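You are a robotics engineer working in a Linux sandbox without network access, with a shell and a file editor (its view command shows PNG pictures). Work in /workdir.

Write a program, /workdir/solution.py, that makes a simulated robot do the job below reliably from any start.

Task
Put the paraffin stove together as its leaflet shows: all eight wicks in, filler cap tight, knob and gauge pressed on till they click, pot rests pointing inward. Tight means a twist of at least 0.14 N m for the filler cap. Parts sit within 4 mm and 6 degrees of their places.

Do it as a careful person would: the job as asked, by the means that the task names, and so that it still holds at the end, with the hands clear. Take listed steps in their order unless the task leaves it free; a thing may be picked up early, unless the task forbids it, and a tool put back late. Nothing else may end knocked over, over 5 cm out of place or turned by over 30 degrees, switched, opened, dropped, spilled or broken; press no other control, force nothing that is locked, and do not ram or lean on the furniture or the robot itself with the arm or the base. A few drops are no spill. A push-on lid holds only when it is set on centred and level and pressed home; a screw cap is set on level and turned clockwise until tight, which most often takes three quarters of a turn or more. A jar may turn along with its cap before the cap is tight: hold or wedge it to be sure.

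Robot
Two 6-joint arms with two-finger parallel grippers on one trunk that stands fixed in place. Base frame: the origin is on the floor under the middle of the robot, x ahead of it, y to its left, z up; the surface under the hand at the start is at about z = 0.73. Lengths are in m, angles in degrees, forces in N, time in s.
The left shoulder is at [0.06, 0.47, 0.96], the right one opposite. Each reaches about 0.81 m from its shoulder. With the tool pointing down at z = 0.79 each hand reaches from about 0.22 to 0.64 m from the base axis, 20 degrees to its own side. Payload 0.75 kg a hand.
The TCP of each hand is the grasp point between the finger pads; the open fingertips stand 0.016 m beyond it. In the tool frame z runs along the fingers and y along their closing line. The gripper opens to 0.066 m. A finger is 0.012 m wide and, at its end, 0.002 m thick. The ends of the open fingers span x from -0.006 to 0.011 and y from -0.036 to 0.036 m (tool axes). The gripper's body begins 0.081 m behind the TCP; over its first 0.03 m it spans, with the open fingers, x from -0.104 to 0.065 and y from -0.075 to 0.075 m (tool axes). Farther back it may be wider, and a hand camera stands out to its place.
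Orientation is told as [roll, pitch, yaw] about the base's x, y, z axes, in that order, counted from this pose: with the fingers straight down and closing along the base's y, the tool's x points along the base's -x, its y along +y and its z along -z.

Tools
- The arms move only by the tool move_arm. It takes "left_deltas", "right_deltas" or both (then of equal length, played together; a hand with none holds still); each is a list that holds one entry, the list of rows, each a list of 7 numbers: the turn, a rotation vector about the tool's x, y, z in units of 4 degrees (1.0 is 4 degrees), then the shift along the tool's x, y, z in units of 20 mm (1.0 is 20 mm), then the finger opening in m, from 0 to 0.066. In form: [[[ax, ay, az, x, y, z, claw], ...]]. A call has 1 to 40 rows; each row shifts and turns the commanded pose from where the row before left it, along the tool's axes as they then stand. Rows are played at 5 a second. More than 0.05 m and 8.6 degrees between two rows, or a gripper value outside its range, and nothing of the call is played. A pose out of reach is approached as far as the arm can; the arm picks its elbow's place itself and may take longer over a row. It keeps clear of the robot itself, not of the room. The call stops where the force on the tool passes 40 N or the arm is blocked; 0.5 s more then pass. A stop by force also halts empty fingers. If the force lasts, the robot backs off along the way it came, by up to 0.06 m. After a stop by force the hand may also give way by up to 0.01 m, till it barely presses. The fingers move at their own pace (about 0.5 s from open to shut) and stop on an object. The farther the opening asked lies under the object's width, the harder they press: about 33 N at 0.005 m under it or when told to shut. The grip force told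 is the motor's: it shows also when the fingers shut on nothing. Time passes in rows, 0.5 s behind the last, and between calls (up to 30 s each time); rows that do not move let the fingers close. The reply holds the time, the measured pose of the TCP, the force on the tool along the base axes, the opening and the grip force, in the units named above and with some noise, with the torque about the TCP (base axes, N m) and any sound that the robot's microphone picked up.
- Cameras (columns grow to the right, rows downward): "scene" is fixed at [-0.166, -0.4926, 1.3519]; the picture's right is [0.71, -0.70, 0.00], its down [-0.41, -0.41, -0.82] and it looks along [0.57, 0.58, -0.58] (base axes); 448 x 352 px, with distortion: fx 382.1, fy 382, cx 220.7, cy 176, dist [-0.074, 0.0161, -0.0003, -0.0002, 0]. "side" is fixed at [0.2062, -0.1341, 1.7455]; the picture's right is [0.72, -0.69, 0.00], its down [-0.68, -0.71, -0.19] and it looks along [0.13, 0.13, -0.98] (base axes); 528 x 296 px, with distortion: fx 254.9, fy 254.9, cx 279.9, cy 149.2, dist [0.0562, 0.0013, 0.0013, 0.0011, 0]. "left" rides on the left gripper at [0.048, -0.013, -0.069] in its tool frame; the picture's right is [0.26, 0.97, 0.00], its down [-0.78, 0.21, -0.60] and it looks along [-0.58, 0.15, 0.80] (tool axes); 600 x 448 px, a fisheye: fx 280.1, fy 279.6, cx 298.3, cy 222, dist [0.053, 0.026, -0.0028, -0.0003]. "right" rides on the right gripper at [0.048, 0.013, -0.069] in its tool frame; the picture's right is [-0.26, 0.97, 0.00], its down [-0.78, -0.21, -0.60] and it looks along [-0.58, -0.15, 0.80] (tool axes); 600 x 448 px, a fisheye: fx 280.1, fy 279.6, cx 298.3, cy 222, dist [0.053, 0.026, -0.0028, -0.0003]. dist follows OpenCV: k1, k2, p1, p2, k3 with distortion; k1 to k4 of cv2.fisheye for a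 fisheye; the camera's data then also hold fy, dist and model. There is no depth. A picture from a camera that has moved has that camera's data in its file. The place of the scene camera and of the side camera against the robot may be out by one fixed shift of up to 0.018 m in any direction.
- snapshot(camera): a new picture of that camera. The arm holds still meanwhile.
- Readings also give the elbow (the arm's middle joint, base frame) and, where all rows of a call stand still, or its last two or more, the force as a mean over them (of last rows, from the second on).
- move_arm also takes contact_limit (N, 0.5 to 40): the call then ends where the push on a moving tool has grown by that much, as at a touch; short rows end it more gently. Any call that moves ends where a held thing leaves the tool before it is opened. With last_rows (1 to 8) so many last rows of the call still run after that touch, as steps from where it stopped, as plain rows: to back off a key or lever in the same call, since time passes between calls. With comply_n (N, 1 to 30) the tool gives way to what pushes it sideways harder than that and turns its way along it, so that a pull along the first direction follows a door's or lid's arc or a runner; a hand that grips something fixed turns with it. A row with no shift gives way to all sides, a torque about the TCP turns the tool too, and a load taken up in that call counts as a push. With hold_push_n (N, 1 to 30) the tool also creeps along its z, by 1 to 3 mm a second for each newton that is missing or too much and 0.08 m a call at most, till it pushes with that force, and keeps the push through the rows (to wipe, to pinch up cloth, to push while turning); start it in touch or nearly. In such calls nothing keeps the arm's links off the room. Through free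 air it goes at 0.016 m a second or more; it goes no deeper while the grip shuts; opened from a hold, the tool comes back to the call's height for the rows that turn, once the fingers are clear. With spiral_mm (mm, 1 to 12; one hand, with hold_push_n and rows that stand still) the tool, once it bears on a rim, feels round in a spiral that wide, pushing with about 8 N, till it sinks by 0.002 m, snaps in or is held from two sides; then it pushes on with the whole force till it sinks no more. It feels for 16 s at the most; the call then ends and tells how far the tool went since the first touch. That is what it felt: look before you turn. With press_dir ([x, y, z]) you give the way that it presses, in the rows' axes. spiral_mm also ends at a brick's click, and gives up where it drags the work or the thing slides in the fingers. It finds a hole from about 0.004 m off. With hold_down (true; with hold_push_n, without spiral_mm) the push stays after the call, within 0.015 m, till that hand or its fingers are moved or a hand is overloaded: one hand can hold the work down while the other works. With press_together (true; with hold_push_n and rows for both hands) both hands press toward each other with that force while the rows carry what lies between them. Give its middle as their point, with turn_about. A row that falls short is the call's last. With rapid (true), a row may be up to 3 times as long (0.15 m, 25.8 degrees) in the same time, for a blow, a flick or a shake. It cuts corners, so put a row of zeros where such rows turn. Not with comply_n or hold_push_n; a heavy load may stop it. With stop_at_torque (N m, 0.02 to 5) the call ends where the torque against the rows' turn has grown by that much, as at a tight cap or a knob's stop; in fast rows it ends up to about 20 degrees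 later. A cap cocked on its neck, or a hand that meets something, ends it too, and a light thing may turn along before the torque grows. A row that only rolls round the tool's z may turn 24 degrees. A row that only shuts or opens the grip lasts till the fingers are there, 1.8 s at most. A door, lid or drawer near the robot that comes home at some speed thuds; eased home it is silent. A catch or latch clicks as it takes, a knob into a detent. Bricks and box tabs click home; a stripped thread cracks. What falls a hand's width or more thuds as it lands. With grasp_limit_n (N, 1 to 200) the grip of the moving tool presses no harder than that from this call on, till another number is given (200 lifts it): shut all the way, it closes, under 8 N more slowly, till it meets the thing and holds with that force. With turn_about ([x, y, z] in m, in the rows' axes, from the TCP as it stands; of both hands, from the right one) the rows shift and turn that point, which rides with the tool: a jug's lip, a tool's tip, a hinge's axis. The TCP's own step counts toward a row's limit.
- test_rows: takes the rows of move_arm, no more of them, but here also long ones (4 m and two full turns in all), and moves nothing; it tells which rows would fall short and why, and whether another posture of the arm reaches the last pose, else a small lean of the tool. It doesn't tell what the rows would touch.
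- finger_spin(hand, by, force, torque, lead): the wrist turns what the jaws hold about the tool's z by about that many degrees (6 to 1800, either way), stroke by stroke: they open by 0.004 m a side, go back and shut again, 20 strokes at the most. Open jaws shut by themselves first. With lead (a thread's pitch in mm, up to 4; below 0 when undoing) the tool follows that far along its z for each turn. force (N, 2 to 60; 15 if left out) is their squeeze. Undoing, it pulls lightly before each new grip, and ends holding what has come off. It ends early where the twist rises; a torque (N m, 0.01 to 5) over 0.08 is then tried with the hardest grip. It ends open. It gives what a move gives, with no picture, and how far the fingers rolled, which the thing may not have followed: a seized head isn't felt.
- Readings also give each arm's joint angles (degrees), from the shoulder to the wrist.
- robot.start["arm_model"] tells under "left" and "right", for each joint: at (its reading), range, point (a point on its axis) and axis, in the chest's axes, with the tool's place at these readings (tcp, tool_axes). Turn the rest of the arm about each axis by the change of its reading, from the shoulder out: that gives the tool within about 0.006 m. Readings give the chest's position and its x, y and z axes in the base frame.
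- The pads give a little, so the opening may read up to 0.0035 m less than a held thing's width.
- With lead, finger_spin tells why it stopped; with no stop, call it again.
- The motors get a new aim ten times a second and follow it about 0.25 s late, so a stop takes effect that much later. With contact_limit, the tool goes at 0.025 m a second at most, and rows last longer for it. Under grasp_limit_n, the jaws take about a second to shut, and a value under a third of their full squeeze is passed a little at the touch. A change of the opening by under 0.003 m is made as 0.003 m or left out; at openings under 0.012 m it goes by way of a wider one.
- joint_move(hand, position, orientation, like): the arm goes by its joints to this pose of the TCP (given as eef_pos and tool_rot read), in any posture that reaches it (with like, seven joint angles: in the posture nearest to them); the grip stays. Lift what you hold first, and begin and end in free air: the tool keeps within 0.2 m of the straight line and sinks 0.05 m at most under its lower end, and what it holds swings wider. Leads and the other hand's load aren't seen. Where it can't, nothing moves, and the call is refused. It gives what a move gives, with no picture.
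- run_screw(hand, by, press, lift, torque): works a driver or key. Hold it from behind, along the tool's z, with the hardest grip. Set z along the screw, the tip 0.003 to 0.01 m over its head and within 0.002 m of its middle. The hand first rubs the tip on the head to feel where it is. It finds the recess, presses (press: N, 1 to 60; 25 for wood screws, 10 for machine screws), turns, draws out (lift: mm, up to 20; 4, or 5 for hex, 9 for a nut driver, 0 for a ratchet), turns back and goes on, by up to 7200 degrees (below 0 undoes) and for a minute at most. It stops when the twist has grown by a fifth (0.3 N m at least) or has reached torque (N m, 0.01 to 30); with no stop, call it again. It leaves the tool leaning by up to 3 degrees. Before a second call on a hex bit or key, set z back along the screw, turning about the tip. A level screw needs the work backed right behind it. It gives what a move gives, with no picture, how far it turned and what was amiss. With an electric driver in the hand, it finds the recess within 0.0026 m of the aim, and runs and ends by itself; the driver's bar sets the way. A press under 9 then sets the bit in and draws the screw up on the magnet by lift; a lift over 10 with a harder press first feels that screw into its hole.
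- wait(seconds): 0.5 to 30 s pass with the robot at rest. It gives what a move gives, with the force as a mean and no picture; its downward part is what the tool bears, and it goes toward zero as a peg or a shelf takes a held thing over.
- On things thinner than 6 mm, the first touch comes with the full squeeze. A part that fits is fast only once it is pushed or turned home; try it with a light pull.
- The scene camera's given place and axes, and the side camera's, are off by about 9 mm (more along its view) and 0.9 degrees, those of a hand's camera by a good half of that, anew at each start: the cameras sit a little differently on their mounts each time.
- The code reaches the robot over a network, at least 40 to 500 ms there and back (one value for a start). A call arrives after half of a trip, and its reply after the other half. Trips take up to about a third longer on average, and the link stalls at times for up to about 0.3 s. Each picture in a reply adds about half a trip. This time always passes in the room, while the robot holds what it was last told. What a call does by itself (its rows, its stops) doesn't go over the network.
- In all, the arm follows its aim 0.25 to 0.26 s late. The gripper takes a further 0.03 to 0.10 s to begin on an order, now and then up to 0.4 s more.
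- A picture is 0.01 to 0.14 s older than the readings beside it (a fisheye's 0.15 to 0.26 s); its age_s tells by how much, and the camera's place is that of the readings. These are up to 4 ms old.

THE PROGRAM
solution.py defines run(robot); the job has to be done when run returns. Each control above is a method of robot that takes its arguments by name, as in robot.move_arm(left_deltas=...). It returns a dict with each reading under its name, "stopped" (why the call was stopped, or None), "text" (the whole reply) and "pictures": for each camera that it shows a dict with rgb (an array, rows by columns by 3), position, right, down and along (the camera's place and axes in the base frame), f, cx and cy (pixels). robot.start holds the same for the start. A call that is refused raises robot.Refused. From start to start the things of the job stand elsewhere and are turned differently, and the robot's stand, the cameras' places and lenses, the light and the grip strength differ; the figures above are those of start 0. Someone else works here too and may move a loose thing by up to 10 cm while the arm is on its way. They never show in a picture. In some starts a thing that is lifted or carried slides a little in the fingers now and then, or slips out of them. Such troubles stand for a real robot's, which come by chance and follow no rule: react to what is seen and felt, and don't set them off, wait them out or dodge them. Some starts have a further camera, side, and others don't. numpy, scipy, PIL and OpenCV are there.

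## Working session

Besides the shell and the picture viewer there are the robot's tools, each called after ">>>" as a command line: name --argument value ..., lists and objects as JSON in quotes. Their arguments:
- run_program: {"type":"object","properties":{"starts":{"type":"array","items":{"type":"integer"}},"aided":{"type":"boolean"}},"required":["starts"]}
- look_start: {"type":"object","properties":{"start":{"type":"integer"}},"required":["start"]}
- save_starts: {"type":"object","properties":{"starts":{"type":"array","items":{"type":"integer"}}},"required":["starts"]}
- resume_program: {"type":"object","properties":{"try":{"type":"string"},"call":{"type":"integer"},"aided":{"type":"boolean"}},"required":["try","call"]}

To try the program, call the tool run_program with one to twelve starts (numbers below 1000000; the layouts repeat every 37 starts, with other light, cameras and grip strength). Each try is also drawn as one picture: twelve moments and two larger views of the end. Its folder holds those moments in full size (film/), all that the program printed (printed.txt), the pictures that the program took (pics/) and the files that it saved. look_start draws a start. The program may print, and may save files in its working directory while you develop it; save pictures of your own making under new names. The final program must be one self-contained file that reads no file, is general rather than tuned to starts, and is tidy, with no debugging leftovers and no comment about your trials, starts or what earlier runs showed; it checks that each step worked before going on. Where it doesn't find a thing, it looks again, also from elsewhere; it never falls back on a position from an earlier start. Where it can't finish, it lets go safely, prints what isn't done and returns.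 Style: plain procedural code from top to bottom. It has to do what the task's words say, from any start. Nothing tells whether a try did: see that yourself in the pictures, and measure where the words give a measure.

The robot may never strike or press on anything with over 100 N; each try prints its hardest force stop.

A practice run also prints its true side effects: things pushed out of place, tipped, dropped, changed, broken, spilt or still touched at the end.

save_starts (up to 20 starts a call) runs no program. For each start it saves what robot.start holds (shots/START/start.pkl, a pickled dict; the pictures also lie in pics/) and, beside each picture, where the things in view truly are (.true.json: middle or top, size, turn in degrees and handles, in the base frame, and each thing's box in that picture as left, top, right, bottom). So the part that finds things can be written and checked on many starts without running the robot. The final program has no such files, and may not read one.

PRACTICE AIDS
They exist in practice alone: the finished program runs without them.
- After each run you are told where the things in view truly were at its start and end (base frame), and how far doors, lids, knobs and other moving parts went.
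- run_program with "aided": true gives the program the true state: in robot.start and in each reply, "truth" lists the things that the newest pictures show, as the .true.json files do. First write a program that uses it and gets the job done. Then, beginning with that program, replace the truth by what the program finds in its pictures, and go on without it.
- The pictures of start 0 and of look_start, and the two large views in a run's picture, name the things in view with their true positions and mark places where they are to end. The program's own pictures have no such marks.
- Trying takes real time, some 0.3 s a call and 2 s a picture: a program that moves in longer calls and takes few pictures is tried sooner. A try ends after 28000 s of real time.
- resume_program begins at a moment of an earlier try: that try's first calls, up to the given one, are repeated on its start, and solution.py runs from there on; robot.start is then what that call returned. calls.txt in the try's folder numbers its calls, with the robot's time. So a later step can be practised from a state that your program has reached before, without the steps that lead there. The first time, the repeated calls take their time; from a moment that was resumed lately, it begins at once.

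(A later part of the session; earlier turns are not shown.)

```bash
cd /workdir; cat src/50_motion.py src/60_plan.py
```

```text
# ---------------------------------------------------------------- keeping clear
# A solid is an upright block with rounded corners, or a ring; a hand and its load are sets of spheres.

FINGER_SECTIONS = np.array([[-81, -26, 26, 8, 30], [-48, -24, 28, 6, 26], [-25, -16, 17, 4, 20], [0, -7, 11.7, 1.5, 9],
                            [15.8, -1.6, 8.9, 0, 2.7]])
FINGER_POINTS = np.array([[x, out, z] for z in (15.8, 12, 8, 4, 0, -5, -10, -15, -20, -26, -33, -40, -48, -57, -66)
                          for section in [[np.interp(z, FINGER_SECTIONS[:, 0], column) for column in FINGER_SECTIONS.T[1:]]]
                          for x in np.linspace(*section[:2], 4) for out in section[2:]])
BODY = np.array(grid([-17, 17], np.linspace(-68, 68, 9), [-88, -104], [9]).tolist() + [[0, y, -96, 16] for y in range(-60, 61, 24)]
                + [[-45, 0, -112, 32], [-76, -8, -112, 30], [-76, 8, -112, 30], [44, 0, -100, 22]]
                + [[0, 0, z, 42] for z in (-140, -170, -200)]) / 1000


def solid(frame, low, high, radius=0.0, half=(0, 0), middle=(0, 0, 0), wall=1.0):
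    x, y, z = apply(frame, middle)
    return [x, y, np.radians(heading(frame[:, 0])), *half, radius, wall, z + low, z + high]


def tank_solids(tank):
    return ([solid(tank, 0, DECK, 0.045, (0.057, 0.057)), solid(tank, 0, PLATE, 0.0646),
             solid(tank, 0, RIM, 0.0646, wall=0.004), solid(tank, 0, 0.1, 0.0405), solid(tank, -0.02, 0, 0.0115, middle=NECK)]
            + [solid(tank, -0.04, 0, 0, (0.0085, 0.0085), socket) for socket in SOCKETS]
            + [solid(tank, -0.02, 0, 0.004, middle=spindle) for spindle in (KNOB_SPINDLE, GAUGE_SPINDLE)])


def rack_solids():
    """The bases of the two racks, and the pot rests' sleeves on theirs."""
    if not world.racks:
        return []
    wicks, rests = world.racks["wick"], world.racks["pot rest"]
    return [solid(wicks, 0, 0.026, 0, (0.036, 0.072)), solid(rests, 0, 0.016, 0, (0.05, 0.082), (0.027, 0, 0)),
            solid(rests, 0, 0.044, 0, (0.009, 0.072))]


def part_solids(kind, frame):
    if kind == "pot rest" and lying(frame):
        return [solid(frame, -0.005, 0.005, 0.005, middle=point) for point in SPINE]
    if kind == "pot rest":
        return ([solid(frame, -0.023, 0.023, 0, (0.0055, 0.0045), (0, 0, z)) for z in (0.023, 0.069, 0.115)]
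                + [solid(frame, -0.006, 0.006, 0, (0.0275, 0.005), (0.0225, 0, 0.143))])
    shape = SHAPES[kind]
    if lying(frame):
        level = pose(turn("z", heading(frame[:, 2])), apply(frame, [0, 0, shape.height / 2]))
        half = apply(inverse(level) @ frame, corners_of(kind)).max(axis=0)
        return [solid(level, -half[2], half[2], 0, half[:2])]
    if kind == "flame spreader":
        return [solid(frame, 0, shape.height, shape.radius), solid(frame, 0, 0.026, 0.0065)]
    return [solid(frame, 0, shape.height, shape.radius, wall=0.0025 if shape.hollow else 1.0)]


def solids(*left_out, tank=None):
    """The robot's own slab and all that stands on the table, but for these parts and a side fence that they have strayed to."""
    feet = np.array([[*part.pose[:3, 3], 0.03] for part in left_out]).reshape(-1, 4)
    rows = [fence for k, fence in enumerate(world.fences) if k == 0 or gaps(feet, [fence]).min(initial=1) > 0]
    rows += [solid(pose(), 0, 0.84, 0, (0.18, 0.65))] + rack_solids() + tank_solids(world.tank if tank is None else tank)
    for part in world.parts:
        if not part.held and not any(part is other for other in left_out):
            rows += part_solids(part.kind, part.pose)
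    return np.array(rows)


def gaps(spheres, rows):
    """How far each sphere is from each solid."""
    x, y, yaw, half_x, half_y, radius, wall, low, high = np.asarray(rows).T
    local = (spheres[..., :1] - x + 1j * (spheres[..., 1:2] - y)) * np.exp(-1j * yaw)
    across, along = np.abs(local.real) - half_x, np.abs(local.imag) - half_y
    flat = np.hypot(np.maximum(across, 0), np.maximum(along, 0)) + np.minimum(np.maximum(across, along), 0) - radius
    flat, up = np.maximum(flat, -flat - wall), np.maximum(low - spheres[..., 2:3], spheres[..., 2:3] - high)
    return np.hypot(np.maximum(flat, 0), np.maximum(up, 0)) + np.minimum(np.maximum(flat, up), 0) - spheres[..., 3:]


def with_radius(points, radius=0.0):
    return np.c_[points, np.full(len(points), radius)]


def corners_of(kind):
    """Points on a part's skin, in its own frame."""
    if kind == "pot rest":
        return np.concatenate([grid([-0.005, 0.005], [-0.005, 0.005], np.linspace(0, 0.148, 12)),
                               grid(np.linspace(0.01, 0.05, 4), [-0.005, 0.005], [0.138, 0.148])])
    shape = SHAPES[kind]
    return np.concatenate([arc([0, 0, z], shape.radius, "any", int(6 + 400 * shape.radius))[:, :3]
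                           for z in np.linspace(0, shape.height, 2 + int(shape.height / 0.025))])


def arm_spheres(hand, joints, opening, loaded):
    arm = arms[hand]
    tool, points, _ = linkage(hand, joints + arm.offset)
    tool = shifted(tool, *arm.shift)
    fingers = np.concatenate([on_finger(FINGER_POINTS, opening, side) for side in (-1, 1)])
    spheres = np.concatenate([with_radius(fingers), BODY, [[0.05, 0.013 * SIDE[hand], -0.078, 0.024]]])
    spheres[:, :3] = apply(tool, spheres[:, :3])
    load = apply(tool @ arm.held, corners_of(arm.load.kind)) if loaded and arm.load else np.zeros((0, 3))
    return np.concatenate([spheres, with_radius(np.linspace(spheres[-2, :3], points[2], 7), 0.042), with_radius(load)])


def arm_solids(hand, spare):
    """An arm and its load as they stand, with some room to spare."""
    arm, tool = arms[hand], tool_now(hand)
    spheres = np.concatenate([arm_spheres(hand, arm.joints, arm.width, False), with_radius([backed(tool, 0.04)[:3, 3]], 0.03)])
    rows = [solid(pose(place=place), -radius, radius, radius) for *place, radius in spheres if radius > 0.015]
    rows += part_solids(arm.load.kind, tool @ arm.held) if arm.load else []
    return np.array(rows) + np.multiply([0, 0, 0, 0, 0, 1, 0, -1, 1], spare)


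def clearance(hand, joints, opening, rows, loaded=False):
    """The least gap between an arm, with or without its load, and the solids or the table; the bulky parts need more."""
    spheres = arm_spheres(hand, joints, opening, loaded)
    lowest = spheres[:, 2] - spheres[:, 3]
    gap = np.minimum(gaps(spheres, rows[rows[:, 8] > lowest.min() - 0.04]).min(axis=1, initial=0.04), lowest - TABLE)
    return (gap - (spheres[:, 3] > 0) * np.clip(gap * 2 / 3, 0, 0.008)).min()


# ---------------------------------------------------------------- moving

def between(start, end, share):
    change = Rotation.from_matrix(start[:3, :3].T @ end[:3, :3]).as_rotvec()
    return pose(start[:3, :3] @ Rotation.from_rotvec(change * share).as_matrix(), start[:3, 3] + share * (end[:3, 3] - start[:3, 3]))


def backed(tool, distance):
    return tool @ pose(place=(0, 0, -distance))


def straight_path(hand, corners):
    """Joint angles along straight lines from where the tool is through these poses."""
    path, start = [], tool_now(hand)
    for end in corners:
        count = 1 + int(length(end[:3, 3] - start[:3, 3]) / 0.02)
        path += [joints_for(hand, between(start, end, k / count)) for k in range(1, count + 1)]
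        start = end
    if any(joints is None for joints in path):
        raise Trouble("the %s arm does not reach along its way" % hand)
    return path


def slide(hand, *corners, step=0.012, **options):
    return follow(hand, straight_path(hand, corners), step, **options)


def waypoints(hand, joints):
    """Joint angles with the tool turned as it is at these, but higher or to the side."""
    tool = true_tool(hand, joints)
    asides = [[0, 0]] + [distance * turn("z", bearing)[:2, 0] for distance in (0.05, 0.12, 0.2) for bearing in range(0, 360, 45)]
    tools = [shifted(tool, *aside, rise) for aside in asides for rise in (0, 0.04, 0.09, 0.15, 0.22)][1:]
    widest = max(abs(tool[1, 3]) + 0.01, 0.5)
    found = [joints_for(hand, tool) for tool in tools if tool[2, 3] < 1.16 and 0.19 < tool[0, 3] and abs(tool[1, 3]) < widest]
    return [other for other in found if other is not None and other[2] > min(joints[2], 30) - 2 and abs(other[5] - joints[5]) < 90]


def route(hand, goal, opening):
    """The shortest way to these joint angles, by way of others, that keeps clear of everything."""
    nodes = [arms[hand].joints, goal]
    rows = np.concatenate([solids(), arm_solids(OTHER[hand], 0.025)])
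    at_ends = np.minimum([clearance(hand, joints, opening, rows, True) for joints in nodes], 0.01) - 0.002
    ends = np.array([true_tool(hand, joints)[:3, 3] for joints in nodes])

    def lack_at(joints):
        wanted = min(0.025, *(at_ends + 0.2 * length(true_tool(hand, joints)[:3, 3] - ends)))
        return max(wanted - clearance(hand, joints, opening, rows, True), 0)

    def toll(start, end):
        lack = 0
        for joints in in_rows(hand, start, [end], 0.015):
            lack = max(lack, lack_at(joints))
            if lack > 0.012:
                return np.inf
        return 40 * lack

    if toll(*nodes) == 0:
        return [goal]
    nodes = np.array(nodes + [joints for end in nodes for joints in waypoints(hand, end) if lack_at(joints) == 0])
    places = np.array([np.r_[true_tool(hand, joints)[:3, 3] * [1, 1, 0.6], joints / 1000] for joints in nodes])
    costs, tried = length(places[:, None] - places) + 0.03, set()
    for _ in range(2000):
        totals, onward = dijkstra(costs, indices=1, return_predecessors=True)
        if totals[0] == np.inf:
            break
        path = [0]
        while path[-1] != 1:
            path.append(onward[path[-1]])
        untried = [(a, b) for a, b in zip(path, path[1:]) if (a, b) not in tried]
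        if not untried:
            LOG("   route", len(path) - 1, "legs", len(tried), "tried", "cost %.2f" % totals[0])  #dev
            return list(np.repeat(nodes[path[1:]], 2, axis=0))[:-1]
        for a, b in untried:
            tried.add((a, b))
            costs[a, b] = costs[b, a] = costs[a, b] + toll(nodes[a], nodes[b])
    raise Trouble("there is no clear way for the %s arm" % hand)


def home(hand):
    return pose(DOWN, [0.24, -SIDE[hand] * 0.40, 1.08])


def go_home(hand):
    if length(tool_now(hand)[:3, 3] - home(hand)[:3, 3]) > 0.05:
        follow(hand, route(hand, joints_for(hand, home(hand)), arms[hand].width))


def travel(hand, tool, grip=None, last=0.0):
    """Takes the other arm, if it is empty, out of the way and moves the tool to a pose; the last stretch is straight down."""
    if not arms[OTHER[hand]].load:
        go_home(OTHER[hand])
    goal, above = joints_for(hand, tool), joints_for(hand, shifted(tool, z=last))
    if goal is None:
        raise Trouble("the %s arm does not reach its goal" % hand)
    opening = max(arms[hand].width, grip or 0)
    follow(hand, route(hand, goal if above is None else above, opening) + [goal], 0.02 if arms[hand].load else 0.035, grip)


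def settle(hand, tool, points, tolerance, tries=6):
    """Moves straight to a pose until these points of the tool's frame are right, seen from above."""
    for attempt in range(tries):
        misses = apply(tool_now(hand), points) - apply(tool, points)
        LOG("   settle", attempt, misses[0] * 1000)  #dev
        if length(misses * [1, 1, 0.5]).max() < tolerance * (1 + 0.15 * attempt):
            return
        slide(hand, tool, step=0.008)


def joint_moves(hand, point):
    """How far a point of the tool shifts and how the tool turns, in a column for one degree of each joint."""
    tool, points, axes = linkage(hand, arms[hand].joints + arms[hand].offset)
    return np.c_[np.radians(np.cross(axes, apply(tool, point) - points)), axes].T


def press(hand, force):
    """Leans on what the fingers touch, straight down with about this force."""
    arm = arms[hand]
    torques = np.degrees((arm.force - [0, 0, force]) @ joint_moves(hand, PINCH)[:3])
    return send(hand, in_rows(hand, arm.aim, [arm.aim + torques / STIFFNESS] * 4, 0.005))


# ---------------------------------------------------------------- choosing how to hold a part
# A station is a place where a part can stand: its pose there, how deep it sits in its hole, and how high it must rise.

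PINCH = np.array([0.0036, 0, 0.012])
GRASPS = {"cap": (0.009, 0.0326), "gauge": (0.011, 0.026), "knob": (0.011, 0.028), "wick": (0.0545, 0.008),
          "inner sleeve": (0.058, 0.051), "outer sleeve": (0.061, 0.0025), "heat shield": (0.076, 0.0025),
          "flame spreader": (0.0195, 0.013)}


def hold_at(point, bearing, lean, width, cost=0.0, roll=0.0):
    """A way to hold something: the tool's pose in that thing's frame."""
    axes = leaning(bearing, lean, roll)
    return Record(tool=pose(axes, point - axes @ PINCH), point=np.array(point), width=width,
                  opening=min(width + (0.012 if width > 0.005 else 0.009), OPEN), cost=cost + (abs(lean) / 25) ** 1.5 - min(lean, 0) / 20)


def holds(part):
    kind = part.kind
    if kind == "pot rest":
        flat = [hold_at([0, -0.003 * np.sign(bearing), height], bearing, lean, 0.009, 40 * (0.113 - height) - (lean / 25) ** 1.5 + lean / 45)
                for height, bearing, lean in grid([0.113, 0.075, 0.035], [0, 90, -90], [45, 60, 68, 76, 90, 105, 120, 135]) if lying(part.pose)]
        return ([hold_at([0.002, 0, 0.134], bearing, lean, 0.01) for bearing in (0, 180) for lean in range(-30, 61, 10)]
                + [hold_at([0, 0, 0.113], bearing, lean, 0.009) for bearing in (90, -90) for lean in (45, 52, 60, 68)] + flat)
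    height, width = GRASPS[kind]
    walls = [side * (SHAPES[kind].radius - width / 2) for side in (-1, 1)] if width < 0.005 else [0]
    ways = [(lean, 0) for lean in range(-20, 51, 10)] + [way for way in grid([42, 50, 58, 75, 90, 110], [0, 180]) if lying(part.pose)]
    return [hold_at([0, wall, height], 0, lean, width, roll=roll) for wall in walls for lean, roll in ways]


def rough_holds(part):
    """Holds from above anywhere on a fallen pot rest, which serve only to move it."""
    members = ([pose(place=(0, 0, height)) for height in (0.012, 0.04, 0.08, 0.113)]
               + [pose(turn("y", 90), (out, 0, 0.143)) for out in (0.025, 0.04)])
    tools = [member @ pose(axes, 0.003 * unit(axes[:, 2] * [-1, -1, 0]) - axes @ PINCH) for member in members
             for way in grid(range(0, 360, 90), range(15, 166, 15), [0, 180]) for axes in [leaning(*way)]]
    return [Record(tool=tool, width=0.0095, opening=0.021, cost=2 * (1 + down) + 10 * length(apply(tool, PINCH) - SPINE[12]))
            for tool in tools for down in [(part.pose @ tool)[2, 2]] if down < -0.4]


def strain(joints, margin=True):
    """What it costs to work with the arm stretched or a joint near its stop; infinite where it can't."""
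    if joints is None or joints[2] < (31 if margin else 17):
        return np.inf
    near_stop = np.maximum(10 - np.minimum(joints - JOINT_LOW, JOINT_HIGH - joints), 0)
    return ((max(55 - joints[2], 0) / 15) ** 2 + near_stop.sum() / 8 + 5 * max(near_stop.max() - 8.5, 0) + (joints[5] / 130) ** 4
            + (max(35 - joints[4], 0) / 10) ** 2)


def best_stance(hand, kind, hold, station, rows, margin=True):
    """The cheapest turn of a part at a station for a hold: its cost and the part's pose."""
    options = []
    if length(station.pose[:2, 3] - SHOULDER[hand][:2]) > 0.82:
        return np.inf, None
    for spin in [0] if kind == "pot rest" else range(0, 360, 15):
        frame = station.pose @ pose(turn("z", spin))
        tool = frame @ hold.tool
        joints = joints_for(hand, tool)
        if strain(joints, margin) < np.inf:
            path = [joints] + [joints_for(hand, other) for other in
                               (backed(tool, 0.018), backed(tool, 0.045), shifted(tool, z=station.rise + 0.015))]
            strains = [strain(joints, margin) for joints in path]
            if max(strains) < np.inf and np.ptp([joints[5] for joints in path]) < 90:
                options.append((max(strains[0], 0.7 * max(strains)), frame, path))
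    best = (np.inf, None)
    rows = rows[gaps(with_radius([station.pose[:3, 3]]), rows)[0] < 0.3]
    for cost, frame, path in sorted(options, key=lambda each: each[0]):
        if cost >= best[0] - 0.1:
            break
        own = np.concatenate([rows, part_solids(kind, frame)]) if margin else rows
        for joints, others in zip(path, (own, own, own, rows)):
            gap = clearance(hand, joints, hold.opening, others)
            cost += np.inf if gap < (0.0015 if margin else -0.003) else 0.3 * max(0.004 - gap, 0) / 0.001
            if cost >= best[0]:
                break
        else:
            best = cost, frame
    return best


def plan_ways(part, stations):
    """For each station, the cost of taking a part there, if need be by way of the others, and the first hop of that way.

    A low part is best held upright at its seat, since a leaning hand's camera does not see over the burner.
    """
    stations, rows = [station_of(part)] + stations, solids(part)
    grips = [(hand, number, hold) for hand in HANDS for number, hold in enumerate(holds(part))]
    tight = stations[0] if lying(part.pose) else None
    low = part.kind in ("cap", "gauge", "knob")
    costs = np.array([[best_stance(hand, part.kind, hold, station, rows, station is not tight)[0] + hold.cost / 2
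                       + (low and station.on_tank) * hold.cost ** 3 + 3 * part.mishaps.count((hand, number, station.on_tank))
                       for hand, number, hold in grips] for station in stations])
    pairs = costs[:, None] + costs
    totals, previous = dijkstra(pairs.min(axis=2) + 4, indices=0, return_predecessors=True)
    ways = []
    for end, goal in enumerate(stations[1:], 1):
        first = end
        while previous[first] > 0:
            first = previous[first]
        hand, number, hold = grips[pairs[0, first].argmin()]
        ways.append(Record(cost=totals[end], goal=goal, station=stations[first], hand=hand, number=number, hold=hold))
    return ways
```

```bash
cd /workdir; cat src/70_carry.py
```

```text
# ---------------------------------------------------------------- measuring parts and the tank

def hides(part, view, points):
    """Which points a part hides from a view, with a little to spare."""
    back = inverse(view.tool @ arms[view.hand].held if part.held else part.pose)
    points, eye = apply(back, points), apply(back, view.camera[:3, 3])
    if part.kind == "pot rest":
        return through_box(points, eye, *POST + [[-0.002], [0.002]]) | through_box(points, eye, *BAR + [[-0.002], [0.002]])
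    shape = SHAPES[part.kind]
    return behind(points, eye, shape.radius + 0.001, -0.002, shape.height + 0.001, (shape.radius - 0.004) * shape.hollow)


def in_sight(outline_from, frame, *own):
    """The outline of a thing at about this pose without what other parts and the burner hide."""
    def visible_from(eye, view):
        outline = outline_from(eye, view)
        points = apply(frame, outline[:, :3])
        hidden = behind(apply(inverse(world.tank), points), apply(inverse(world.tank), view.camera[:3, 3]), 0.063, 0.085, 0.09)
        for part in world.parts:
            if not any(part is other for other in own) and (not part.held or arms[view.hand].load is part):
                hidden |= hides(part, view, points)
        return outline[~hidden]

    return visible_from


def outline_for(part, frame, sunk=0.0):
    def outline_from(eye, view):
        outline = (rest_outline(sunk) if part.kind == "pot rest" else round_outline(part.kind, lying(frame)))(eye, view)
        return outline[outline[:, 2] >= sunk - 1e-6]

    return in_sight(outline_from, frame, part)


def stove_outline(eye, view):
    """The edges of the tank and of the larger parts that are on it, in the tank's frame."""
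    edges = [in_sight(tank_outline, world.tank)(eye, view)]
    for part in world.parts:
        if part.fitted and part.kind not in RACKS:
            place = apply(inverse(world.tank), part.pose[:3, 3])
            outline = outline_for(part, world.tank @ pose(place=place), 0.01 * SHAPES[part.kind].hollow)(eye - place, view)
            edges.append(outline + np.pad(place, (0, 9)))
    return np.concatenate(edges)


def upright(frame):
    return pose(turn("z", heading(frame[:, 0])), at_height(frame[:, 3], TABLE))


def occupants(hole):
    """The parts that stand in a hole or were just lifted out of it, whichever way they face."""
    return [part for part in world.parts if part.hole and part.kind == hole.kind and length((part.hole.pose - hole.pose)[:3, 3]) < 0.01]


def move_along(holes, change):
    """Notes that these holes have moved, with what stands in them."""
    for hole in holes:
        hole.pose = change @ hole.pose
        for part in world.parts:
            if part.hole is hole and not part.held:
                part.pose = change @ part.pose


def move_tank(frame):
    move_along(world.seats, frame @ inverse(world.tank))
    world.tank = frame


def move_rack(kind, frame):
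    move_along([hole for hole in world.holes if hole.kind == kind], frame @ inverse(world.racks[kind]))
    world.racks[kind] = frame


def check_tank(views, pivot=(0, 0, 0)):
    """Refines the tank's pose from views; tells whether it was seen about where it should be, or turned about a pivot."""
    spread = [0.01, 0.01, 1.5, 0.003, 0.003, 0.0003]
    fit = fit_outline(views, stove_outline, world.tank, spread)
    if fit.share < 0.65:
        steps = np.arange(-0.012, 0.0121, 0.002)
        start = best_of(views, stove_outline, [shifted(pivoted(world.tank, turn("z", yaw), pivot), x, y)
                                               for yaw, x, y in grid(np.arange(-12, 13, 2), steps, steps)])
        other = fit_outline(views, stove_outline, start, spread)
        fit = other if other.count > 1.15 * fit.count + 5 else fit
    LOG("   tank %.2f/%d" % (fit.share, fit.count), to_vector(inverse(world.tank) @ fit.pose)[2:] * [1, 1e3, 1e3, 1e3])  #dev
    SHOW(views[-1], fit.pose, stove_outline, "tank")  #dev
    if fit.share < 0.5 or fit.count < (12 if fit.share > 0.75 else 25):
        return False
    move_tank(upright(fit.pose))
    return True


def fit_part(part, hole, views, guess, spread, pivot, starts):
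    """The best fit of a part's outline, in a hole or in none, from several first poses; None where it is not seen."""
    outline_from = outline_for(part, guess, hole.depth + 0.002 if hole and height_of(part.kind) > 0.03 else 0.0)
    tag = "load" if part.held else "seat" if hole and hole.on_tank else "part"  #dev
    firsts = [(best_of(views, outline_from, starts), (4, 3, 2, 2)), (guess, (6, 4, 3, 2, 2)), (guess, (14, 10, 8, 6, 4, 3, 2, 2))]
    fit = max((fit_outline(views, outline_from, guess, spread, reaches, start, pivot, True) for start, reaches in firsts),
              key=lambda fit: fit.count * fit.share - 200 * length(apply(fit.pose - guess, pivot)))
    LOG("   %s %s %.2f/%d" % (tag, part.kind, fit.share, fit.count), to_vector(inverse(guess) @ fit.pose) * [1, 1, 1, 1e3, 1e3, 1e3], TRUTH(part.kind, fit.pose))  #dev
    SHOW(views[-1], fit.pose, outline_from, tag)  #dev
    least_share, least_count = (0.42, 50) if part.kind == "pot rest" else (0.5, 8)
    return fit if fit.share > least_share and fit.count > least_count else None


def fit_standing(part, hole, views, guess):
    """The fit of a part that stands or lies at about this pose; None where it is not seen."""
    tilt = 1.5 if hole else 0.01
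    spread = [tilt, tilt, 4 if part.kind == "pot rest" else 0.01, 0.003, 0.003, 0.0002 if hole else 0.0004]
    steps = np.arange(-0.012, 0.0121, 0.001)
    starts = [shifted(guess, x, y) for x, y in grid(steps, steps)]
    if part.fallen and not hole and len(views) > 2:
        spread = [5, 5, 5 if part.kind == "pot rest" else 0.01, 0.005, 0.005, 0.005]
        starts += [shifted(pivoted(guess, turn("x", a) @ turn("y", b), (0, 0, height_of(part.kind))), x, y, 0.001 * np.hypot(a, b))
                   for a, b, x, y in grid(*[range(-12, 13, 4)] * 2, *[steps[::3]] * 2)]
    return fit_part(part, hole, views, guess, spread, (0, 0, hole.depth if hole else 0), starts) if views else None


def check_part(part, views):
    """Refines a standing part's pose from views; tells whether it was seen about where it should be."""
    hole = part.hole
    if views and hole and hole.on_tank:
        check_tank(views)
        return check_seat(part, views) is not None
    fit = fit_standing(part, hole, views, part.pose)
    if fit and hole:
        taken = [other for other in world.holes if other.kind == part.kind and occupants(other)]
        move_along(taken, shifted(np.eye(4), *apply(fit.pose - part.pose, [0, 0, hole.depth])[:2]))
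    if fit:
        part.pose = fit.pose
    return fit is not None


def check_seat(part, views):
    """Measures a part that is in a seat; tells whether it sits right, and None where it is not seen."""
    seat = part.hole
    guess = at_rest(seat, seat.pose if part.kind == "pot rest" else spun_like(part.kind, seat.pose, part.pose))
    spread = [2, 2, 4 if part.kind == "pot rest" else 0.01, seat.play, seat.play, 0.004]
    starts = [shifted(guess, z=high) for high in np.arange(0, seat.depth + 0.003, 0.001)]
    fit = fit_part(part, seat, views, guess, spread, (0, 0, seat.depth), starts)
    miss = fit and to_vector(inverse(guess) @ fit.pose)
    if not fit or miss[5] < -0.004 or (part.kind == "pot rest" and length(miss[3:5]) > 0.006):
        return None
    part.pose = fit.pose
    return length(miss[:2]) < 4 and abs(miss[2]) < 5 and length(miss[3:5]) < 0.0035 and miss[5] < 0.003


def top_of(kind, frame):
    return apply(frame, [0, 0, height_of(kind) - 0.01])


def views_round(hand, part):
    """Pictures of a part from several sides."""
    views = []
    for way in ((-60, 70, 15), (0, 0, 0), (60, -70, 15)):
        tool = viewing_pose(hand, top_of(part.kind, part.pose), 0.19, *way)
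        if tool is not None and clearance(hand, joints_for(hand, tool), OPEN, solids()) > 0.01:
            travel(hand, tool, OPEN)
            views.append(snap(hand))
    return views


def inspect(hand, part):
    """Looks at a part in its seat from several sides; tells whether it sits right, and None where it is not seen."""
    views = views_round(hand, part)
    return check_seat(part, views) if views and check_tank(views) else None


def watching_pose(hand):
    """The pose from which a hand's camera tells best where the foot of the other hand's pot rest is."""
    holder, heights = OTHER[hand], np.linspace(0, BAR[1, 2], 16)
    post = apply(tool_now(holder) @ arms[holder].held, grid([0], [0], heights))
    screens, obstacles = (np.concatenate([solids(), arm_solids(holder, spare)]) for spare in (0, 0.035))
    options = []
    for way in grid([0.18, 0.24, 0.31, 0.4], [0], range(-60, 61, 20), [15, 30, 45]):
        tool = viewing_pose(hand, post[8], *way)
        if tool is not None and clearance(hand, joints_for(hand, tool), OPEN, obstacles) > 0.015:
            rays = (tool @ arms[hand].mount)[:3, 3] - post
            samples = post[:, None] + np.arange(0.025, 0.18, 0.006)[:, None] * unit(rays)[:, None]
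            seen = heights[gaps(np.pad(samples, [(0, 0), (0, 0), (0, 1)]), screens).min(axis=(1, 2)) > 0.003]
            terms = np.c_[np.ones(len(seen)), seen]
            doubt = np.sqrt(np.linalg.inv(terms.T @ terms + np.diag([1e-3, 1e-5]))[0, 0]) * length(rays[8])
            options.append((doubt / abs(unit(rays[8]) @ tool_now(holder)[:3, 1]), tool))
    if not options:
        raise Trouble("the %s hand gets no view of the pot rest" % hand)
    LOG("   watch", len(options), "%.2f" % min(o[0] for o in options))  #dev
    return min(options, key=lambda each: each[0])[1]


def watch(hand):
    """A picture of the other hand's load, with that hand blotted out."""
    view, holder = snap(hand), arms[OTHER[hand]]
    hidden = under_fingers(view, tool_now(OTHER[hand]), holder.width).astype(np.float32)
    spheres = arm_spheres(OTHER[hand], holder.joints, holder.width, False)
    for *place, radius in spheres[spheres[:, 3] > 0]:
        size = view.focal[0] * radius / length(place - view.camera[:3, 3])
        cv2.circle(hidden, pixels_of(view, np.array(place)).round().astype(int).tolist(), int(size), 1, -1)
    view.free *= 1 - cv2.dilate(hidden, np.ones((7, 7)))
    return view


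def check_load(hand, views, watched):
    """Refines how the load sits in the fingers; tells whether it was seen.

    It goes by what stays the same in the hand's own views, and by those of the other hand.
    """
    arm = arms[hand]
    view = Record(**{**vars(views[-1]), "shades": [view.shades[0] for view in views]})
    pinch, guess = apply(inverse(arm.held), PINCH), view.tool @ arm.held
    drops, spread = np.arange(-0.003, 0.0121, 0.001), [3, 3, 2, 0.0005, 0.0005, 0.0015]
    if arm.load.kind == "wick":
        drops, spread[5] = [0], 0.0002
    if arm.load.kind == "pot rest":
        closing = np.abs(arm.held[1, :3]) > 0.7
        drops, spread = np.arange(-0.004, 0.021, 0.001), np.r_[np.where(closing, 3, 0.03), np.where(closing, 0.00005, 0.0015)]
    starts = [shifted(pivoted(view.tool, turn("y", angle), PINCH) @ arm.held, z=-drop) for angle, drop in grid(np.arange(-24, 25, 0.5), drops)]
    fit = fit_part(arm.load, None, [view] + watched, guess, spread, pinch, starts)
    if fit:
        arm.held = inverse(view.tool) @ fit.pose
    return fit is not None


# ---------------------------------------------------------------- picking up and setting down

# Where to try for a hole, in steps of a lattice; a load is less sure across the fingers' closing line than along it.
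PECKS = np.array(sorted(((x + y / 2, 0.87 * y) for x, y in grid(range(-6, 7), range(-3, 4))), key=lambda spot: np.hypot(0.6 * spot[0], spot[1])))


def on_table(frame):
    return Record(pose=frame, depth=0.0, rise=0.01, tilt=0, play=0.005, on_tank=False, misses=0)


def station_of(part):
    station = Record(**{**vars(part.hole), "pose": part.pose}) if part.hole else on_table(part.pose)
    station.rise += 0.035 * (lying(part.pose) or (part.kind == "pot rest" and not part.hole))
    return station


def spun_like(kind, frame, other):
    """A part's pose turned about its own axis to face like another pose; a pot rest turns by quarters."""
    angle = heading((inverse(frame) @ other)[:, 0])
    return frame @ pose(turn("z", angle - wrap(angle, 90) * (kind == "pot rest")))


def close_in(hand, tool, last):
    """Brings the open fingers to a pose; they are lined up before the last stretch."""
    slide(hand, backed(tool, last + 0.015), backed(tool, last), step=0.008)
    settle(hand, backed(tool, last), [PINCH], 0.002)
    slide(hand, tool, step=0.008, free=False)


def gripping(hand):
    """Whether the fingers stand as far apart as the hold on their load asks."""
    arm = arms[hand]
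    return max(arm.hold.width - 0.005, 0.0006) < arm.width < arm.hold.width + 0.003


def as_held(hand):
    return Record(tool=inverse(arms[hand].held), opening=arms[hand].hold.opening)


def stance_at(hand, kind, hold, station, rows):
    """How to turn a part at a station for a hold, with room to spare if that can be had."""
    for margin in (True, False):
        stance = best_stance(hand, kind, hold, station, rows, margin)[1]
        if stance is not None:
            return stance
    raise Trouble("the %s hand does not get at the %s's place" % (hand, kind))


def pick(part, hand, hold):
    arm = arms[hand]
    views = views_round(hand, part) if part.kind == "pot rest" or part.fallen else []
    if views and not check_part(part, views):
        raise Trouble("the %s is not where it was" % part.kind)
    stance = stance_at(hand, part.kind, hold, station_of(part), solids(part))
    travel(hand, backed(stance @ hold.tool, 0.045), hold.opening)
    if not check_part(part, views + [snap(hand)]):
        raise Trouble("the %s is not where it was" % part.kind)
    part.pose = spun_like(part.kind, part.pose, stance)
    tool = part.pose @ hold.tool
    close_in(hand, tool, 0.02)
    miss = to_vector(inverse(tool_now(hand)) @ tool)
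    LOG("   at grasp", miss * [1, 1, 1, 1e3, 1e3, 1e3])  #dev
    if length(miss[3:]) > 0.008:
        raise Trouble("the fingers did not get to the %s" % part.kind)
    arm.hold, arm.held = hold, from_vector(miss * [0, 1, 0, 1, 0, 1]) @ inverse(hold.tool)
    set_grip(hand, 0)
    LOG("   width %.4f" % arm.width)  #dev
    if not gripping(hand):
        raise Trouble("the fingers missed the %s" % part.kind)
    part.held, part.fitted, arm.load = True, False, part
    slide(hand, shifted(tool_now(hand), z=station_of(part).rise + 0.015), step=0.01)
    LOG("   lifted, width %.4f" % arm.width)  #dev


def line_up(hand, station, stance):
    """Looks at the load over a station, a slender one against several backgrounds; returns the tool's pose at the seat."""
    arm = arms[hand]
    above, views = shifted(stance @ inverse(arm.held), z=station.rise + 0.01), []
    asides = [shifted(above, *0.015 * turn("z", bearing)[:2, 0], 0.008) for bearing in (0, 180, 90, 270, 45, 225, 135, 315)]
    asides = [tool for tool in asides if arm.load.kind in RACKS and joints_for(hand, tool) is not None
              and clearance(hand, joints_for(hand, tool), arm.width, solids(), True) > 0.005]
    for tool in asides[:2] + [above]:
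        slide(hand, tool)
        views.append(snap(hand))
    watched = [watch(OTHER[hand])] if arm.load.kind == "pot rest" and station.depth else []
    if not (check_load(hand, views if len(views) > 2 else views[-1:], watched) or gripping(hand)):
        raise Trouble("the %s is not in the hand" % arm.load.kind)
    seen = not station.on_tank or check_tank(views + watched) or (watched and check_tank(watched))
    if not seen and arm.load.kind not in ("outer sleeve", "heat shield"):
        travel(hand, backed(above, 0.07))
        if not check_tank([snap(hand)]):
            raise Trouble("the tank is not where it was")
        travel(hand, above, last=0.015)
    return spun_like(arm.load.kind, station.pose, stance) @ inverse(arm.held)


def lower(hand, tool, station):
    """Lowers the load in small steps along the upright through a pose till it is there or bears on something.

    No joint turns back meanwhile, so that their friction stays the same. Returns how high the load stays.
    """
    arm = arms[hand]
    foot, mouth = arm.held[:3, 3], station.depth
    slide(hand, shifted(tool, z=mouth + 0.012), shifted(tool, z=mouth + 0.006), step=0.005, free=False)
    miss, forces, firm = apply(tool_now(hand) - tool, foot), [arm.force[2]], 7 if arm.load.kind == "pot rest" else 4.5
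    for step in range(50):
        high, deep = miss[2], miss[2] < mouth - 0.008 or not mouth
        askew = step < 10 and high > mouth + 0.001 and length(miss[:2]) > 0.5 * station.play
        drop = min(0.004, high) if deep else 0.0005 if askew else 0.0015
        weights = 1 / np.array([0.001 if deep else 0.0003] * 2 + [0.001, 0.6, 0.6, 2])
        moves = joint_moves(hand, foot)
        way = np.sign(np.linalg.solve(moves, [0, 0, -1, 0, 0, 0]))
        wanted = np.r_[-miss[:2], -drop, to_vector(tool @ inverse(tool_now(hand)))[:3]]
        creep(hand, way * nnls(weights[:, None] * moves * way, weights * wanted)[0])
        miss = apply(tool_now(hand) - tool, foot)
        LOG("      step", miss * 1000, arm.force)  #dev
        if miss[2] < 0.001 or (high - miss[2] < drop / 2 and arm.force[2] > np.median(forces[:6]) + firm):
            break
        forces.append(arm.force[2])
    LOG("   lowered in %d" % step, miss * 1000, "mouth %.1f" % (mouth * 1000), arm.force)  #dev
    return miss[2]


def find_way_in(hand, station, stance):
    """Tries for the hole where it is seen and then round about; tells whether the load went in."""
    arm = arms[hand]
    enough = min(station.depth / 2, 0.012) + 0.008 * (arm.load.kind == "pot rest")
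    for tries in (3, 11, 23):
        tool, touches = line_up(hand, station, stance), []
        for peck in PECKS[:tries] @ turn("z", heading(tool[:, 1]) - 90)[:2, :2].T:
            touches.append(lower(hand, shifted(tool, *1.6 * station.play * peck), station) - station.depth)
            if not station.depth or touches[-1] < -enough:
                return True
            slide(hand, shifted(tool_now(hand), z=0.005 - min(touches[-1], 0)), free=False)
            if touches[-1] < -0.008:
                break
        arm.held = arm.held @ pose(place=(0, 0, -np.clip(np.median(touches), -0.003, 0.008)))
        slide(hand, shifted(tool_now(hand), z=station.rise - station.depth + 0.01))
    return False


def press_on(hand, clicks):
    """Presses the load ever harder until one more click is heard."""
    for force in (8, 14, 20, 25, 30, 34, 37, 37):
        if world.clicks > clicks or press(hand, force)["stopped"]:
            break
        LOG("   press", force, arms[hand].force, in_tank(hand))  #dev
    for force in (5, 0):
        press(hand, force)


def let_go(hand, station):
    arm = arms[hand]
    part = arm.load
    set_grip(hand, arm.hold.opening)
    part.pose = at_rest(station, spun_like(part.kind, station.pose, tool_now(hand) @ arm.held))
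    part.hole, part.held, part.fallen, arm.load = station if station.depth else None, False, lying(part.pose), None
    slide(hand, backed(tool_now(hand), 0.045), step=0.01)


def put(hand, station):
    """Sets the load into a station; tells whether it is seen, or heard, to sit right there."""
    arm = arms[hand]
    part, clicks = arm.load, world.clicks
    snaps = station.on_tank and part.kind in ("gauge", "knob")
    stance = stance_at(hand, part.kind, as_held(hand), station, solids())
    travel(hand, shifted(stance @ inverse(arm.held), z=station.rise + 0.015), last=0.015)
    if part.kind == "pot rest" and station.depth:
        travel(OTHER[hand], watching_pose(OTHER[hand]), OPEN)
    if not find_way_in(hand, station, stance):
        station.misses += 1
        raise Trouble("the %s does not go in" % part.kind)
    if snaps:
        press_on(hand, clicks)
    let_go(hand, station)
    views = views_round(hand, part) if part.kind == "pot rest" else [snap(hand)]
    if not station.on_tank:
        return check_part(part, views)
    check_tank(views)
    seated = check_seat(part, views)
    if snaps:
        return world.clicks > clicks
    if not seated:
        seated = inspect(hand, part)
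    if seated is None:
        raise Trouble("the %s is not seen in its seat" % part.kind)
    return seated


def hop(part, way):
    """Takes a part over the first stretch of its way; tells whether it sits right there."""
    LOG("hop", part.kind, way.hand, "cost %.1f" % way.cost, apply(way.hold.tool, PINCH), "lean %.0f" % np.degrees(np.arccos(-way.hold.tool[2, 2])), "from", part.pose[:2, 3], "to", way.station.pose[:2, 3], "goal", way.goal.pose[:2, 3])  #dev
    part.mishaps.append((way.hand, way.number, station_of(part).on_tank))
    world.wanted = part
    pick(part, way.hand, way.hold)
    part.mishaps[-1] = way.hand, way.number, way.station.on_tank
    right = put(way.hand, way.station)
    if right:
        part.mishaps.pop()
    return right
```

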